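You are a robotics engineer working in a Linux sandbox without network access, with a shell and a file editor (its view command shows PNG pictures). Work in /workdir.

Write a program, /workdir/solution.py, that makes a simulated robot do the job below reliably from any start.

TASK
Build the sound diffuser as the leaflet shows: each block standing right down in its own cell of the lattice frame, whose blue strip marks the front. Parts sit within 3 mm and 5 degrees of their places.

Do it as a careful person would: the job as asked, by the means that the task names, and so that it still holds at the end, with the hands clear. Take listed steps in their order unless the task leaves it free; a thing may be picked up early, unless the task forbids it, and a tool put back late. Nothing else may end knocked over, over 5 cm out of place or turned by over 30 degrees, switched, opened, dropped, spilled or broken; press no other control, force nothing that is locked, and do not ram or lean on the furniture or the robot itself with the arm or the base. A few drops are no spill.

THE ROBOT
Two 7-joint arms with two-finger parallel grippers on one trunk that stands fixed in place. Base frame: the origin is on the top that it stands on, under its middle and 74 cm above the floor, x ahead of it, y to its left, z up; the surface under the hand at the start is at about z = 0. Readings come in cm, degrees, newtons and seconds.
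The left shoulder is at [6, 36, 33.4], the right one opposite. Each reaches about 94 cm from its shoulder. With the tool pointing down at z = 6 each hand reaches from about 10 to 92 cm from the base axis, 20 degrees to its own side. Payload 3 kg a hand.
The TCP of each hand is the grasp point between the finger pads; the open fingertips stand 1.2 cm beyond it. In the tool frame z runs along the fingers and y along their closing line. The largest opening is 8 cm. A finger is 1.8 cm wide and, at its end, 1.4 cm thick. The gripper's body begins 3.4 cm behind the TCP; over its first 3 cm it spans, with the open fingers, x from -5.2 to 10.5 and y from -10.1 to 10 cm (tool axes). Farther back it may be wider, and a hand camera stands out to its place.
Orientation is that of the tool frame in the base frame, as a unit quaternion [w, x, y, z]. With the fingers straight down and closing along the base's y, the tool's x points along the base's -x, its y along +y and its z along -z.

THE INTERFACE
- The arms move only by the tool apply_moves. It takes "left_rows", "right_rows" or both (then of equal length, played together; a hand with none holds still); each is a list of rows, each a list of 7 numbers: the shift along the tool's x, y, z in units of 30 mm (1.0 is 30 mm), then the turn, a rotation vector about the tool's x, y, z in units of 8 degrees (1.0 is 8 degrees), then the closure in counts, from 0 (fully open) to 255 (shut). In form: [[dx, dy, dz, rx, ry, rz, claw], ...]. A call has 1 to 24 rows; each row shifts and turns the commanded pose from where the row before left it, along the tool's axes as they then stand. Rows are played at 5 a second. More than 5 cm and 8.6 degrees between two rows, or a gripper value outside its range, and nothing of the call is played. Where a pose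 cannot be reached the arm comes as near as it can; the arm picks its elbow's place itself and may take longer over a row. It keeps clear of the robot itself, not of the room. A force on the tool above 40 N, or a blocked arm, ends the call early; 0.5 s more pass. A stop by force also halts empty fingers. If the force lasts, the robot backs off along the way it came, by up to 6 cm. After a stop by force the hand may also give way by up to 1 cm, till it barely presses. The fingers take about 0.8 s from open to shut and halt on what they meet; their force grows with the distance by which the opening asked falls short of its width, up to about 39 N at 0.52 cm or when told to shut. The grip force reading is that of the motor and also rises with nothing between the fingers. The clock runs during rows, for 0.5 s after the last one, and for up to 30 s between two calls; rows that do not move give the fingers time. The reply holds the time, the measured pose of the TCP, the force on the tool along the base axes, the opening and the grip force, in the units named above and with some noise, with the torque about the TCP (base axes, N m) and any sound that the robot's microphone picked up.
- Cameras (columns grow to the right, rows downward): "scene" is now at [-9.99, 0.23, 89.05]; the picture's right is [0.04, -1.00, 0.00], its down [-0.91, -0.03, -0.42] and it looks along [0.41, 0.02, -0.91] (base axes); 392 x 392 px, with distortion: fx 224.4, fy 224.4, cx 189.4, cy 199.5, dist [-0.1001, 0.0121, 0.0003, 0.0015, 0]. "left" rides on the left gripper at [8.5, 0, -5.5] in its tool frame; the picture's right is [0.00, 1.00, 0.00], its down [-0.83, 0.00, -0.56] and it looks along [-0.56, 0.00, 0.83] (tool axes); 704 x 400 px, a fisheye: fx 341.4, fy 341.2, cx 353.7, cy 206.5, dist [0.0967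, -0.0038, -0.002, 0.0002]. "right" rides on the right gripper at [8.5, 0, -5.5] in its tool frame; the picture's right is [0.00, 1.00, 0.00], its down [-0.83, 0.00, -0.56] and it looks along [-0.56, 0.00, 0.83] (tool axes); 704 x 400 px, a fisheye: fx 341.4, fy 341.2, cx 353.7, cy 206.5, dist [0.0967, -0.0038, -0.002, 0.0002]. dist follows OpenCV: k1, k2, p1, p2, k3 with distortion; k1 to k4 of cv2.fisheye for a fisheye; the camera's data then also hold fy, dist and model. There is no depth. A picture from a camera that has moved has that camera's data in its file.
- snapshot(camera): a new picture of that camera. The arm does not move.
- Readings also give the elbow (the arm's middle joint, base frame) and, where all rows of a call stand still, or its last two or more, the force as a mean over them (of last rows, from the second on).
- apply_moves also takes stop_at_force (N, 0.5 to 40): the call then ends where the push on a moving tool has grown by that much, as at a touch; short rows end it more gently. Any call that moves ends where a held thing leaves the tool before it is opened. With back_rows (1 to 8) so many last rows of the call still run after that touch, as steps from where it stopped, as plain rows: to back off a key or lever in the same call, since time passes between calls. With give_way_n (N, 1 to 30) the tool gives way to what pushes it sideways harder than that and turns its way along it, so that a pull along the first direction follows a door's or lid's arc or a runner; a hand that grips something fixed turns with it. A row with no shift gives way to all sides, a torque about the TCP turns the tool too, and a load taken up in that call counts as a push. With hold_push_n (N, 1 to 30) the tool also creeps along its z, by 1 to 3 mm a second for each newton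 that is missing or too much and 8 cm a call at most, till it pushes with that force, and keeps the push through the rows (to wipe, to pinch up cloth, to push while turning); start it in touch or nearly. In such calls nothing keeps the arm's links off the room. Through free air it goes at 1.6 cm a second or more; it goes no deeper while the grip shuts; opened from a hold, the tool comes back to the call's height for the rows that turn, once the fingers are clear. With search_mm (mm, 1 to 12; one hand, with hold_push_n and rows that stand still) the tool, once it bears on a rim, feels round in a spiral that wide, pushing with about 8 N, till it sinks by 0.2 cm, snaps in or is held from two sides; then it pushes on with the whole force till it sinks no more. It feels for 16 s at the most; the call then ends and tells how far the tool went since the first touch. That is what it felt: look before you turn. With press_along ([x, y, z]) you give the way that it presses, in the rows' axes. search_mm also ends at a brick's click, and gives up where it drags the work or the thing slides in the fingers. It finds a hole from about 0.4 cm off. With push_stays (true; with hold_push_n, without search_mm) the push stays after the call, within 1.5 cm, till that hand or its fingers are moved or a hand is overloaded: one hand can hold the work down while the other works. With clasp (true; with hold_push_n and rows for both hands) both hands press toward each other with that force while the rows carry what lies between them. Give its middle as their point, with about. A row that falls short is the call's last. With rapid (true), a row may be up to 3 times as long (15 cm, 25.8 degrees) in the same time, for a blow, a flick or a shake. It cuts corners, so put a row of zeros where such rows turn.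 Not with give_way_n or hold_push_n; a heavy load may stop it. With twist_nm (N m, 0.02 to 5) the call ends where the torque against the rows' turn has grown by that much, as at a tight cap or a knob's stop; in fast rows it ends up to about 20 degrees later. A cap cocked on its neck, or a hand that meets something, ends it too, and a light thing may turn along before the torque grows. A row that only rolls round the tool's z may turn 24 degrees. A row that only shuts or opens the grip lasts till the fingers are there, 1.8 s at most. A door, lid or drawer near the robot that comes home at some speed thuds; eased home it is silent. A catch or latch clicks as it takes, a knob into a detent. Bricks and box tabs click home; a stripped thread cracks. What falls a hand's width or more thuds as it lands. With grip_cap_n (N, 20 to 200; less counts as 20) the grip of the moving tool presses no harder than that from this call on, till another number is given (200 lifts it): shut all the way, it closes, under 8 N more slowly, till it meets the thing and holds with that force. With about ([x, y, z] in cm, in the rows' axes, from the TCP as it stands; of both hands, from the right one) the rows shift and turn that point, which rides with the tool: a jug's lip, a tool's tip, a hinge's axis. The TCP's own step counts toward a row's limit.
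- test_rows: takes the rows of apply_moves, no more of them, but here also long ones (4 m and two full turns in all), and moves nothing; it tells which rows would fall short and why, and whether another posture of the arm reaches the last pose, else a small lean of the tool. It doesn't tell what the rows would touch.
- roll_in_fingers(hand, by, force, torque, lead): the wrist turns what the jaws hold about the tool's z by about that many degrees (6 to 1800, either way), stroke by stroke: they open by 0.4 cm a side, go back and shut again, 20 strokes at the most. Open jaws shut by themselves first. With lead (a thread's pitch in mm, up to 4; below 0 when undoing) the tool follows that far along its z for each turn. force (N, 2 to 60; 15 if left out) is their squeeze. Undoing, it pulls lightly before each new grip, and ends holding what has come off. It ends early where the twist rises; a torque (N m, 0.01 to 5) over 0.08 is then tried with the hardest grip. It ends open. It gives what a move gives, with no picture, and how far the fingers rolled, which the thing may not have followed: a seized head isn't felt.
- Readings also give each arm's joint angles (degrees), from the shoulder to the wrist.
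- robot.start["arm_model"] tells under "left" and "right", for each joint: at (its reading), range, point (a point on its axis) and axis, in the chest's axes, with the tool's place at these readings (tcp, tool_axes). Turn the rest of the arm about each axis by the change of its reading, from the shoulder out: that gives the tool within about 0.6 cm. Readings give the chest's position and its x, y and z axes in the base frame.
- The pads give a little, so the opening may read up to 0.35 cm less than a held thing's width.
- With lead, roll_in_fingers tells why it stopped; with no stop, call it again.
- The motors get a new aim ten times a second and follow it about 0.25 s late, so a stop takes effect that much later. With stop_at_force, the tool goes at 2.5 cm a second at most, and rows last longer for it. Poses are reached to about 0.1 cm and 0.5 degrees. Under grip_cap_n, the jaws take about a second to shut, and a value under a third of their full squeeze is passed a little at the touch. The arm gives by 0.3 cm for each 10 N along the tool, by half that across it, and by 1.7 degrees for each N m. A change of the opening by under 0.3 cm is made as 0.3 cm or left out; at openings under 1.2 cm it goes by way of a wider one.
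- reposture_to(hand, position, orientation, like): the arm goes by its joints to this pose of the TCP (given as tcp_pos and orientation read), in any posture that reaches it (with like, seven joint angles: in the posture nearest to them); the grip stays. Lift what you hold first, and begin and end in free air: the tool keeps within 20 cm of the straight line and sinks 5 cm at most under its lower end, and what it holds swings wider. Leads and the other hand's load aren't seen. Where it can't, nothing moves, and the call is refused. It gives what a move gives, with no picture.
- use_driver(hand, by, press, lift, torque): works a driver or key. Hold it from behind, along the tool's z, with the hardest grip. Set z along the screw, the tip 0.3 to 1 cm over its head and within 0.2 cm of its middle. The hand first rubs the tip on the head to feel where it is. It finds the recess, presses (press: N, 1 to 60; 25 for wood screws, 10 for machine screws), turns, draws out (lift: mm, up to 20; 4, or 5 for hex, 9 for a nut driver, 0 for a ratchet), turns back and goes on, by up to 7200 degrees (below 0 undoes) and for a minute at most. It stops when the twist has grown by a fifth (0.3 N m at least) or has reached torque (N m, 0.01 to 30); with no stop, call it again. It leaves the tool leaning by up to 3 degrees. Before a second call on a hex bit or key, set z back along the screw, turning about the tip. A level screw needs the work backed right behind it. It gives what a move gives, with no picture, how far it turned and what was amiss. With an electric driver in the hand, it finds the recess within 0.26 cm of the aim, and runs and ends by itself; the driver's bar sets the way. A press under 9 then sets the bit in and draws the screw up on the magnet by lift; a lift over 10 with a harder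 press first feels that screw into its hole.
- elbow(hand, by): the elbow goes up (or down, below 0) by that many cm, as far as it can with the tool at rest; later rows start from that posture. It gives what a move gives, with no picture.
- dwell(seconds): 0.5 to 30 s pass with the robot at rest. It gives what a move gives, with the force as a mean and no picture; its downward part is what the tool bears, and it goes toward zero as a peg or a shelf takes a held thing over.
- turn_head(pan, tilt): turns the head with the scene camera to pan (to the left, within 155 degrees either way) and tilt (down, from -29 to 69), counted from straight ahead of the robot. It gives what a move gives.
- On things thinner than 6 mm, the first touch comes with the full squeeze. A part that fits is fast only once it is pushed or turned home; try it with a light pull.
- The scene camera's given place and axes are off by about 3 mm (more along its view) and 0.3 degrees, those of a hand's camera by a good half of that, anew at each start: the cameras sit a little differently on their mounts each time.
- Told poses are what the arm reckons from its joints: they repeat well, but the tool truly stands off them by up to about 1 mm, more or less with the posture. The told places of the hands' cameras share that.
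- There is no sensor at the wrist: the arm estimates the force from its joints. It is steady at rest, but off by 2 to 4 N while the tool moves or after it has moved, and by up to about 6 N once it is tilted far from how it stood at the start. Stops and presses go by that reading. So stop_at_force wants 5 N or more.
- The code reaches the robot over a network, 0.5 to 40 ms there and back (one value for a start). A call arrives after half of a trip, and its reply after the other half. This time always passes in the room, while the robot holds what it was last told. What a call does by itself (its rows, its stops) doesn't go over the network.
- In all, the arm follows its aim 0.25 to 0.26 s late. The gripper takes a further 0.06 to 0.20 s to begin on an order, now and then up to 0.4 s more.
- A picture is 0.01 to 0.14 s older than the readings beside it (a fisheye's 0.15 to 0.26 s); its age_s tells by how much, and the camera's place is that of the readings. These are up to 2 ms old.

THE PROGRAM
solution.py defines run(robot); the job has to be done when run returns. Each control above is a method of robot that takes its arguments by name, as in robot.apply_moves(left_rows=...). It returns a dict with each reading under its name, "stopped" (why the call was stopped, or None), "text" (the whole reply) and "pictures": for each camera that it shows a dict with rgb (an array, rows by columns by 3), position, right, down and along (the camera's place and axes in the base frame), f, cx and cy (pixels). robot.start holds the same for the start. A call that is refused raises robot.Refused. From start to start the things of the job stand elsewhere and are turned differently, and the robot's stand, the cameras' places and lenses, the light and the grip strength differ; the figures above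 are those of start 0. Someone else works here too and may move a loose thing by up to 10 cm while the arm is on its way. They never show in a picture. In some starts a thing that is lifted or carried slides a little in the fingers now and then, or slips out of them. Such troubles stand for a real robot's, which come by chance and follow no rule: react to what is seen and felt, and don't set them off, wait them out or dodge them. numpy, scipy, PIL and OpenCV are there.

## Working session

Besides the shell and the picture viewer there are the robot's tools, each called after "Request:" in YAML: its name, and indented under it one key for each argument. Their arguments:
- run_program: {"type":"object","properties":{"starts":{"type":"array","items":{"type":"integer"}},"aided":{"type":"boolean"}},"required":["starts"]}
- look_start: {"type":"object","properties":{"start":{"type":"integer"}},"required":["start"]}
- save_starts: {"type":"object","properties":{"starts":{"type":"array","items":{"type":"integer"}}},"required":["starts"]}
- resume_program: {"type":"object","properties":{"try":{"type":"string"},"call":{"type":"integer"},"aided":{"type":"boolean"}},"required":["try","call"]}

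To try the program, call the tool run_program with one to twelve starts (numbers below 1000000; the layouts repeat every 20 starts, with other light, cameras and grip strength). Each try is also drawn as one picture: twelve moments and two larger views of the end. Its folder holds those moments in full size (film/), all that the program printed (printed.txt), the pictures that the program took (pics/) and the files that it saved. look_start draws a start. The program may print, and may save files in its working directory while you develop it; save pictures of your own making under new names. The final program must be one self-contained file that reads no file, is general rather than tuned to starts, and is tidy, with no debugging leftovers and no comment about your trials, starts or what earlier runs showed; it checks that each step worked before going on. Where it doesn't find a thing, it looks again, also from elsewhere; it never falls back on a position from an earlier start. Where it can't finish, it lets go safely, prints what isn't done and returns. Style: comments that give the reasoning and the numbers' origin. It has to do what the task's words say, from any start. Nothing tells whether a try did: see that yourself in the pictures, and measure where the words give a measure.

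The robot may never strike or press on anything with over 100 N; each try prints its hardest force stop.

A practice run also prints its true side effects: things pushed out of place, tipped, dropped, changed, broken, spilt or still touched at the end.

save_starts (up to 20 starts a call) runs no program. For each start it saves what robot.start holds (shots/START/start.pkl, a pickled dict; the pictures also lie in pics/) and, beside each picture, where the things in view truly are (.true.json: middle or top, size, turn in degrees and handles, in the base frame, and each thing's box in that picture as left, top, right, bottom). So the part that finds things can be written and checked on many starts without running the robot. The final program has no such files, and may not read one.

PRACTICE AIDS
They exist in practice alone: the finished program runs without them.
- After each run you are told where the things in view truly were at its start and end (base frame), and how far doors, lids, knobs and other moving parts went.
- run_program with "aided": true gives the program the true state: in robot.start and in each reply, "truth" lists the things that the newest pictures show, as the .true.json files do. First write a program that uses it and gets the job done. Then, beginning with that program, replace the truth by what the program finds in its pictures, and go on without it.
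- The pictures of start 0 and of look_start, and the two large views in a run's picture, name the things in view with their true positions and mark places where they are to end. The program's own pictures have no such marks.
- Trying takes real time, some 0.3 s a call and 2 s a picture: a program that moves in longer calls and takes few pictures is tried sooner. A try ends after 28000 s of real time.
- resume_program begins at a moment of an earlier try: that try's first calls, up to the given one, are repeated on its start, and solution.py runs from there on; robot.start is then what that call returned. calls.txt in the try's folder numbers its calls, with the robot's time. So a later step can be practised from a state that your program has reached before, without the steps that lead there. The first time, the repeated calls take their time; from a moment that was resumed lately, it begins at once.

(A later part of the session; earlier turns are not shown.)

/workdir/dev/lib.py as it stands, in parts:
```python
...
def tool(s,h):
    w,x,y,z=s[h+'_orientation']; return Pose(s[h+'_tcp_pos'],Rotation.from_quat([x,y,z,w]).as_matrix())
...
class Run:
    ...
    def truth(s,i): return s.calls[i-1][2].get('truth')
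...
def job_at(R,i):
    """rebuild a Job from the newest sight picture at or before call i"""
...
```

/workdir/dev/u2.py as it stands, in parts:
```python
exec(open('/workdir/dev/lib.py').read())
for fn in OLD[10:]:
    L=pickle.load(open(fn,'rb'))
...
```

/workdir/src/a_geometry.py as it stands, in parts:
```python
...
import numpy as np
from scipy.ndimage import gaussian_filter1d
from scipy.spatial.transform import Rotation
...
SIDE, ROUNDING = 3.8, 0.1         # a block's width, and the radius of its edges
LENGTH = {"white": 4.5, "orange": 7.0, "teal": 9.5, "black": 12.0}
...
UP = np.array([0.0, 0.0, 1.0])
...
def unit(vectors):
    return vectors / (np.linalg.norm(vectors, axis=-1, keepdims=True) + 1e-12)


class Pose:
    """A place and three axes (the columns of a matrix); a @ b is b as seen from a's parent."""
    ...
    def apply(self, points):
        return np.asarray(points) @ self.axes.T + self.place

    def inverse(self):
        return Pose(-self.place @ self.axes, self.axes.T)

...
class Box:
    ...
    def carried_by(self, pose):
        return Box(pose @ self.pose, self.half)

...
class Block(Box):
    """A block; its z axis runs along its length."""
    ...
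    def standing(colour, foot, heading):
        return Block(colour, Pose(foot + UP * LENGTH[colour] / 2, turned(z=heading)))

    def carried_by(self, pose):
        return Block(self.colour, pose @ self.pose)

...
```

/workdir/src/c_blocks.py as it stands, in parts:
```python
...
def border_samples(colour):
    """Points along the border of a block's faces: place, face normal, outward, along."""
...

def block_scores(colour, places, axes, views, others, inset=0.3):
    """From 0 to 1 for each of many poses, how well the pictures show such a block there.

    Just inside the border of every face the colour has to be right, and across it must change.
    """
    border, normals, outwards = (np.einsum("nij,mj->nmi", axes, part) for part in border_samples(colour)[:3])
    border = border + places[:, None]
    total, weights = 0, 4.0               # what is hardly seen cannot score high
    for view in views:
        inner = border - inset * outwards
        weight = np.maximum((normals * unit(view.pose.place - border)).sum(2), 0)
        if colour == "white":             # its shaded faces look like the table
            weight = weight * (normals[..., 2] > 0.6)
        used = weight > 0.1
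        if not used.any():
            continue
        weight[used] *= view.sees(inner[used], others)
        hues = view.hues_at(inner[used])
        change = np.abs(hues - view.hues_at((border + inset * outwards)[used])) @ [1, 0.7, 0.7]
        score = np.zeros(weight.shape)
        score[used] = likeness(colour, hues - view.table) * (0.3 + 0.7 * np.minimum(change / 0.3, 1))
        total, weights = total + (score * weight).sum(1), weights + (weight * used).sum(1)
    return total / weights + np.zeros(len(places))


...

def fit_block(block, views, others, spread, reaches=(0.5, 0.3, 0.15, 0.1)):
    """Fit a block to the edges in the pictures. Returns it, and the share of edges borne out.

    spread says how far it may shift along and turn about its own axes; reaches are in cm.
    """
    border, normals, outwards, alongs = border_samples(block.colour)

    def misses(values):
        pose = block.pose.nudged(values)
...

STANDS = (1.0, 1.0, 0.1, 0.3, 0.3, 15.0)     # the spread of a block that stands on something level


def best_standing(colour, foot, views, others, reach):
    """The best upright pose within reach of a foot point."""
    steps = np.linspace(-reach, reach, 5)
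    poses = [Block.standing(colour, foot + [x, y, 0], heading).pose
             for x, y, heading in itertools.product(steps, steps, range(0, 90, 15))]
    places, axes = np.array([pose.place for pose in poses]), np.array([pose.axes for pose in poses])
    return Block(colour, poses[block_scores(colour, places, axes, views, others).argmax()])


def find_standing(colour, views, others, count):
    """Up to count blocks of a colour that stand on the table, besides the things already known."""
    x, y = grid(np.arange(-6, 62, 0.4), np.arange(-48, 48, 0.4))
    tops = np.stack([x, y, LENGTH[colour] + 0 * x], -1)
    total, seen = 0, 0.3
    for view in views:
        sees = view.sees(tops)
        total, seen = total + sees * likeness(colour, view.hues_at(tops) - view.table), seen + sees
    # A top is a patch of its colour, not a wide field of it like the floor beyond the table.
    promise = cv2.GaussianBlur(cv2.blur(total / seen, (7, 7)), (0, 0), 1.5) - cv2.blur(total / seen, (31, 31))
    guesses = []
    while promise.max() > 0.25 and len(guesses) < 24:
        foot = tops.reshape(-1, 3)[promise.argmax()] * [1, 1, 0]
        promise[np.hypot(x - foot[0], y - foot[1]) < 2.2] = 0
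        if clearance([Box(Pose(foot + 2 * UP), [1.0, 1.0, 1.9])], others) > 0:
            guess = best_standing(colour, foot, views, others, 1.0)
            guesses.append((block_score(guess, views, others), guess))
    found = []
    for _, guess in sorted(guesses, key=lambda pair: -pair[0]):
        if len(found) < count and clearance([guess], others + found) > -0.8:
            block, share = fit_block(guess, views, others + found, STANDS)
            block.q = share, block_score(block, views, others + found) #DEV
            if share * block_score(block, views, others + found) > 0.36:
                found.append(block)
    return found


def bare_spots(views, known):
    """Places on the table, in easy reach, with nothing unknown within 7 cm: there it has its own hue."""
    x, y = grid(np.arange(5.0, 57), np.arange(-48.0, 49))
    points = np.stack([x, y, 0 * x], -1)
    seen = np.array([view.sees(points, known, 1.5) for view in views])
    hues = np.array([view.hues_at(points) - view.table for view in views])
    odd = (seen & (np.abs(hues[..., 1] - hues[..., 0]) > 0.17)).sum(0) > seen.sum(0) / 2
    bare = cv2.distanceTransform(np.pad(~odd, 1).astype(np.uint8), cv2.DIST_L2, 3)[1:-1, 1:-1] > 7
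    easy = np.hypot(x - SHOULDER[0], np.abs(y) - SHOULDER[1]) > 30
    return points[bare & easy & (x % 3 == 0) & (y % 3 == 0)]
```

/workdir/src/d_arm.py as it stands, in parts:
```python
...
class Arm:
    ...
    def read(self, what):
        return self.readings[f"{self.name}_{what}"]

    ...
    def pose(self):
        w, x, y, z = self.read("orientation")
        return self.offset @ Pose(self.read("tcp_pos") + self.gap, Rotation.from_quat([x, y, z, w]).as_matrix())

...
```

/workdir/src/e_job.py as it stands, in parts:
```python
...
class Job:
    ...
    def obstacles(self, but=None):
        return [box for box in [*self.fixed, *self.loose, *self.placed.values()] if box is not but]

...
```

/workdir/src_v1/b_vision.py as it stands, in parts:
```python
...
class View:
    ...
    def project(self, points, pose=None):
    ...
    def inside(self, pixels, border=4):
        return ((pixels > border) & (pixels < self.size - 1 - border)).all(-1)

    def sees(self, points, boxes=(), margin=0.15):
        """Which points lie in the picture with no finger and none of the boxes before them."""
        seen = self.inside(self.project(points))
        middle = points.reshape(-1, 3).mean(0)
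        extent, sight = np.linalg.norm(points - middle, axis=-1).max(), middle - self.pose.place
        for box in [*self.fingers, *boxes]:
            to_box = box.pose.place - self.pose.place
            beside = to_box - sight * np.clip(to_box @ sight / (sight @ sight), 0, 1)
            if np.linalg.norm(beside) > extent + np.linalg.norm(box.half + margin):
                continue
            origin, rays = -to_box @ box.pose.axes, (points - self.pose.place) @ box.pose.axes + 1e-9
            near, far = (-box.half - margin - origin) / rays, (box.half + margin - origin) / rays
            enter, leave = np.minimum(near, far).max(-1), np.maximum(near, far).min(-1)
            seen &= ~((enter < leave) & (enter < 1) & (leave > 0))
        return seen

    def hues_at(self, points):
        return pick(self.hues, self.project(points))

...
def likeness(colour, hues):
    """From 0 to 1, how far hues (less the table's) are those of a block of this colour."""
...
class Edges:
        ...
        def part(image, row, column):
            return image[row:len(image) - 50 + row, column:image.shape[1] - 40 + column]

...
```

```bash
cd /workdir && python3 - <<'E'
p='/workdir/src/c_blocks.py'; s=open(p).read()
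a=s.index('def block_scores('); b=s.index('def fit_block(')
s=s[:a]+'''def evidence(colour, places, axes, views, others, inset):
    """For each of many poses of a block, two figures up to 1: how far its colour is right just inside
    the borders of its faces, and how much more the picture changes across them than within."""
    border, normals, outwards = (np.einsum("nij,mj->nmi", axes, part) for part in border_samples(colour)[:3])
    border = border + places[:, None]
    # White's shaded faces look like the table; of any block, one face looks up by 0.58 or more.
    telling = normals[..., 2] > (0.55 if colour == "white" else -1)
    sums = np.zeros((4, len(places)))
    for view in views:
        weight = (normals * unit(view.pose.place - border)).sum(2)
        used = weight > 0.1
        used[used] = view.sees((border - inset * outwards)[used], others)
        deep, inner, outer = (view.hues_at(border[used] + step * inset * outwards[used]) for step in (-2.5, -1, 1))
        change = (np.abs(inner - outer) - np.abs(inner - deep)) @ [1, 0.7, 0.7]
        tone, edge = np.zeros((2, *used.shape))
        tone[used], edge[used] = likeness(colour, inner - view.table), np.clip(change / 0.2, -0.5, 1)
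        sums += (np.array([tone * telling, telling, edge, np.ones_like(edge)]) * weight * used).sum(2)
    return sums[0] / (sums[1] + 2), sums[2] / (sums[3] + 4)       # what is hardly seen cannot score high


def block_scores(colour, places, axes, views, others, inset=0.3):
    tone, edge = evidence(colour, places, axes, views, others, inset)
    return tone * (0.3 + 0.7 * edge)


def block_score(block, views, others):
    return block_scores(block.colour, block.pose.place[None], block.pose.axes[None], views, others, 0.2)[0]


'''+s[b:]
s=s.replace('''def best_standing(''','''def fit_held(held, tool, view, others):
    """A block's pose in the tool's frame, and the share of its edges borne out.

    It may have slid and turned between the pads, so all such poses are tried; the best few are fitted.
    """
    x, z, pitch = (part.ravel() for part in np.meshgrid(np.arange(-2.4, 2.5, 0.2), np.arange(-0.8, 3.1, 0.2),
                                                        np.arange(-39, 40, 3)))
    turns = Rotation.from_rotvec(np.outer(pitch, [0, 1, 0]), degrees=True).as_matrix()
    places, axes = turns @ held.pose.place + np.c_[x, 0 * x, z], turns @ held.pose.axes
    pinched = (np.abs(np.einsum("ni,nij->nj", [0, 0, 0.9] - places, axes)) < held.half + 0.4).all(1)
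    places, axes = tool.apply(places[pinched]), tool.axes @ axes[pinched]
    scores = evidence(held.colour, places, axes, [view], others, 0.15)[1]
    starts = [held.carried_by(tool)]
    for _ in range(8):
        best = scores.argmax()
        starts.append(Block(held.colour, Pose(places[best], axes[best])))
        scores[np.linalg.norm(places - places[best], axis=1) + 2 * np.linalg.norm(axes - axes[best], axis=(1, 2)) < 0.8] = -1
    fits = [fit_block(start, [view], others, (0.3, 0.3, 0.3, 2, 2, 1)) for start in starts]
    # Wrong poses reach a share of 0.8 too, so the pose known before gives way only to a clearly better one.
    block, share = max(fits, key=lambda fit: fit[1] + 0.12 * (fit is fits[0]))
    return block.carried_by(tool.inverse()), share


def best_standing(''')
s=s.replace("block_score(block, views, others + found) > 0.36","block_score(block, views, others + found) > LEAST_QUALITY")
s=s.replace("STANDS = (","LEAST_QUALITY = 0.36\nSTANDS = (")
open(p,'w').write(s)
p='/workdir/src/b_vision.py'; s=open(p).read()
s=s.replace('''        seen = self.inside(self.project(points))
        middle''','''        seen = self.inside(self.project(points))
        if not seen.any():
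            return seen
        middle''')
open(p,'w').write(s)
E
sed -i 's/for fn in OLD\[10:\]:/LEAST_QUALITY=0.15\nfor fn in OLD[int(__import__("sys").argv[1])::2]:/' dev/u2.py; (python3 dev/u2.py 0 > /tmp/a0.txt 2>&1 &  python3 dev/u2.py 1 > /tmp/a1.txt 2>&1; wait); cut -c1-230 /tmp/a0.txt /tmp/a1.txt
```

```text
20 16 16 maxerr 0.54 3.2 w4 0.65/0.39 o4 0.52/0.44 t4 0.49/0.54 b4 0.52/0.53 t 5.4 white 0.54 0.33 [ 32. -35.   2.]
22 16 16 maxerr 0.24 3.5 w4 0.58/0.52 o4 0.61/0.55 t4 0.74/0.61 b4 0.64/0.55 t 6.5 black 0.49 0.38 [ 44. -19.   6.] white 0.54 0.33 [ 48. -40.   2.]
24 16 16 maxerr 0.37 2.7 w4 0.43/0.60 o4 0.70/0.65 t4 0.70/0.36 b4 0.72/0.42 t 6.5 white 0.40 0.43 [ 41. -33.   2.] white 0.58 0.32 [ 48. -33.   2.]
26 16 16 maxerr 0.21 3.6 w4 0.63/0.61 o4 0.75/0.64 t4 0.73/0.60 b4 0.84/0.60 t 6.1 white 0.55 0.33 [ 41. -42.   2.] white 0.51 0.29 [ 48. -42.   2.]
28 16 15 maxerr 0.46 7.8 w3 0.59/0.42 o4 0.49/0.48 t4 0.50/0.53 b4 0.59/0.46 t 7.1 white 0.52 0.31 [ 41. -38.   2.] white 0.51 0.32 [ 48. -40.   2.] white 0.62 0.37 [ 41. -40.   2.]
30 16 16 maxerr 0.38 1.4 w4 0.75/0.64 o4 0.95/0.65 t4 0.89/0.62 b4 0.89/0.55 t 6.8
33 16 16 maxerr 0.36 2.3 w4 0.64/0.68 o4 0.88/0.72 t4 0.94/0.54 b4 0.87/0.59 t 6.7 white 0.42 0.41 [ 41. -35.   2.] white 0.55 0.30 [ 48. -33.   2.]
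38 16 16 maxerr 0.21 1.4 w4 0.70/0.63 o4 0.92/0.66 t4 0.89/0.59 b4 0.91/0.59 t 5.6 white 0.57 0.41 [ 48. -42.   2.]
21 16 16 maxerr 0.42 38.8 w4 0.50/0.50 o4 0.62/0.66 t4 0.67/0.49 b4 0.53/0.42 t 6.1 white 0.45 0.37 [ 48. -40.   2.] white 0.51 0.32 [ 41. -37.   2.]
23 16 16 maxerr 0.62 3.3 w4 0.56/0.38 o4 0.66/0.51 t4 0.53/0.55 b4 0.73/0.56 t 6.4 white 0.49 0.31 [ 41. -40.   2.]
25 16 16 maxerr 0.50 4.3 w4 0.51/0.51 o4 0.73/0.60 t4 0.62/0.45 b4 0.69/0.53 t 6.5
27 16 16 maxerr 0.60 10.7 w4 0.47/0.30 o4 0.51/0.49 t4 0.47/0.48 b4 0.51/0.51 t 6.4 white 0.56 0.31 [ 41. -37.   2.] white 0.55 0.32 [ 48. -40.   2.]
29 16 16 maxerr 0.35 2.0 w4 0.71/0.57 o4 0.84/0.67 t4 0.76/0.57 b4 0.71/0.46 t 7.1 orange 0.54 0.29 [-6.  5.  3.] white 0.50 0.33 [ 41. -30.   2.]
31 16 16 maxerr 0.66 1.7 w4 0.74/0.67 o4 0.85/0.58 t4 0.87/0.56 b4 0.87/0.62 t 7.1 white 0.52 0.30 [ 41. -40.   2.]
36 16 16 maxerr 0.31 2.6 w4 0.80/0.66 o4 0.86/0.76 t4 0.70/0.64 b4 0.92/0.62 t 6.2
39 16 16 maxerr 0.50 2.2 w4 0.69/0.62 o4 0.68/0.64 t4 0.67/0.58 b4 0.88/0.54 t 6.6
```

```bash
cd /workdir && python3 - <<'E'
p='/workdir/src/c_blocks.py'; s=open(p).read()
s=s.replace("LEAST_QUALITY = 0.36","LEAST_QUALITY = 0.3")
s=s.replace('''def bare_spots(''','''def likely_points(colour, views, others, near):
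    """Points in space that look like this colour in all pictures, the likeliest first."""
    points = np.stack(np.meshgrid(np.arange(-6.0, 62), np.arange(-48.0, 49), np.arange(1.0, 20), indexing="ij"), -1)
    total, seen = 0, 0.5
    for view in views:
        sees = view.sees(points, others)
        total, seen = total + sees * likeness(colour, view.hues_at(points) - view.table), seen + sees
    promise = gaussian_filter((total / seen) ** 2, 0.8) / (1 + np.linalg.norm(points - near, axis=-1) / 25)
    while promise.max() > 0.03:
        point = points.reshape(-1, 3)[promise.argmax()]
        promise[np.linalg.norm(points - point, axis=-1) < 5] = 0
        yield point


def find_fallen(colour, point, views, others, random):
    """The block, in any pose, that takes in a point and is borne out best, and its quality.

    Many poses are drawn, half of them flat on a face, and then ever closer ones round the best.
    """
    half, count = np.array([SIDE, SIDE, LENGTH[colour]]) / 2, 2000
    flat = (Rotation.from_rotvec(np.outer(random.uniform(0, np.pi, count), UP))
            * Rotation.from_rotvec(np.outer(random.random(count) < 0.75, [0, np.pi / 2, 0])))
    turns = Rotation.concatenate([flat, Rotation.random(count, random)])
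    places = point - turns.apply(random.uniform(-1, 1, (2 * count, 3)) * half)
    for inset, shift, swing in ((0.8, 0.7, 10), (0.6, 0.5, 8), (0.5, 0.4, 6), (0.4, 0.25, 4), (0.3, 0.15, 2), (0.3, 0, 0)):
        axes = turns.as_matrix()
        places[:, 2] = np.maximum(places[:, 2], np.abs(axes[:, 2]) @ half)      # not under the table
        best = np.argsort(-block_scores(colour, places, axes, views, others, inset))[:40].repeat(16)
        fresh = (np.arange(len(best)) % 16 > 0)[:, None]
        places = places[best] + fresh * random.normal(0, shift, (len(best), 3))
        turns = Rotation.from_rotvec(fresh * random.normal(0, swing, (len(best), 3)), degrees=True) * turns[best]
    fits = [fit_block(Block(colour, Pose(place, axes)), views, others, (1, 1, 1, 10, 10, 10))
            for place, axes in zip(places[::64], turns.as_matrix()[::64])]
    return max(((block, share * block_score(block, views, others)) for block, share in fits), key=lambda fit: fit[1])


def bare_spots(''')
open(p,'w').write(s)
p='/workdir/src/a_geometry.py'; s=open(p).read()
s=s.replace("import gaussian_filter1d","import gaussian_filter, gaussian_filter1d")
open(p,'w').write(s)
E
cat > dev/f1.py <<'E'
exec(open('/workdir/dev/lib.py').read())
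import sys
def tblock(t):
    c=t['name'].split()[0]; return Block.standing(c,np.array([*t['centre'][:2],t['foot_top_z'][0]]),t['yaw'])
ims=[]
for name,call in (('015_start1',74),('017_start4',277)):
    R=Run(name); sn=[i for i in R.snaps if i>call and R.view(i).pose.place[2]>40][:4]; V=[R.view(i) for i in sn]
    j,b=job_at(R,call); j.loose.remove(b)
    T={tuple(t['centre']):t for i in sn for t in R.truth(i)}
    print([t for t in T.values() if t.get('tilt',0)>5])
    t=time.time()
    for p in itertools.islice(likely_points(b.colour,V,j.obstacles(),b.pose.place),3):
        for seed in range(2):
            f,q=find_fallen(b.colour,p,V,j.obstacles(),np.random.default_rng(seed)); ax=f.pose.axes[:,2]
            print(p,f.pose.place,round(f.lean),round(np.degrees(np.arctan2(ax[1],ax[0]))),round(q,2),round(time.time()-t,1))
E
python3 dev/f1.py
```

```text
[{'name': 'white block', 'centre': [16.5, 8.6, 1.9], 'size': [3.8, 3.8, 4.5], 'yaw': 69.0, 'tilt': 90, 'foot_top_z': [0.0, 3.8]}]
[16.  8.  3.] [16.59  8.35  2.03] 89 68 0.55 5.6
[16.  8.  3.] [16.58  8.35  2.03] 89 68 0.55 8.8
[18.  9.  8.] [16.6   8.36  2.06] 89 68 0.54 12.0
[18.  9.  8.] [16.92  8.64  2.55] 79 67 0.39 15.2
[25. 24.  6.] [25.33 24.54  2.87] 13 -88 0.48 17.9
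[25. 24.  6.] [25.41 24.55  3.05] 13 -94 0.47 20.2
[{'name': 'orange block', 'centre': [32.7, 20.1, 1.9], 'size': [3.8, 3.8, 7.0], 'yaw': 103.0, 'tilt': 90, 'foot_top_z': [0.0, 3.8]}]
[32. 22.  2.] [32.8  19.81  1.99] 89 100 0.71 5.9
[32. 22.  2.] [32.81 19.81  1.99] 89 100 0.72 9.2
[33. 19.  6.] [32.84 19.45  2.7 ] 43 104 0.33 12.6
[33. 19.  6.] [32.81 19.81  1.99] 89 100 0.69 16.0
[33. 17.  1.] [32.8  19.81  1.99] 89 100 0.71 19.8
[33. 17.  1.] [32.8  19.81  1.99] 89 100 0.71 23.7
```

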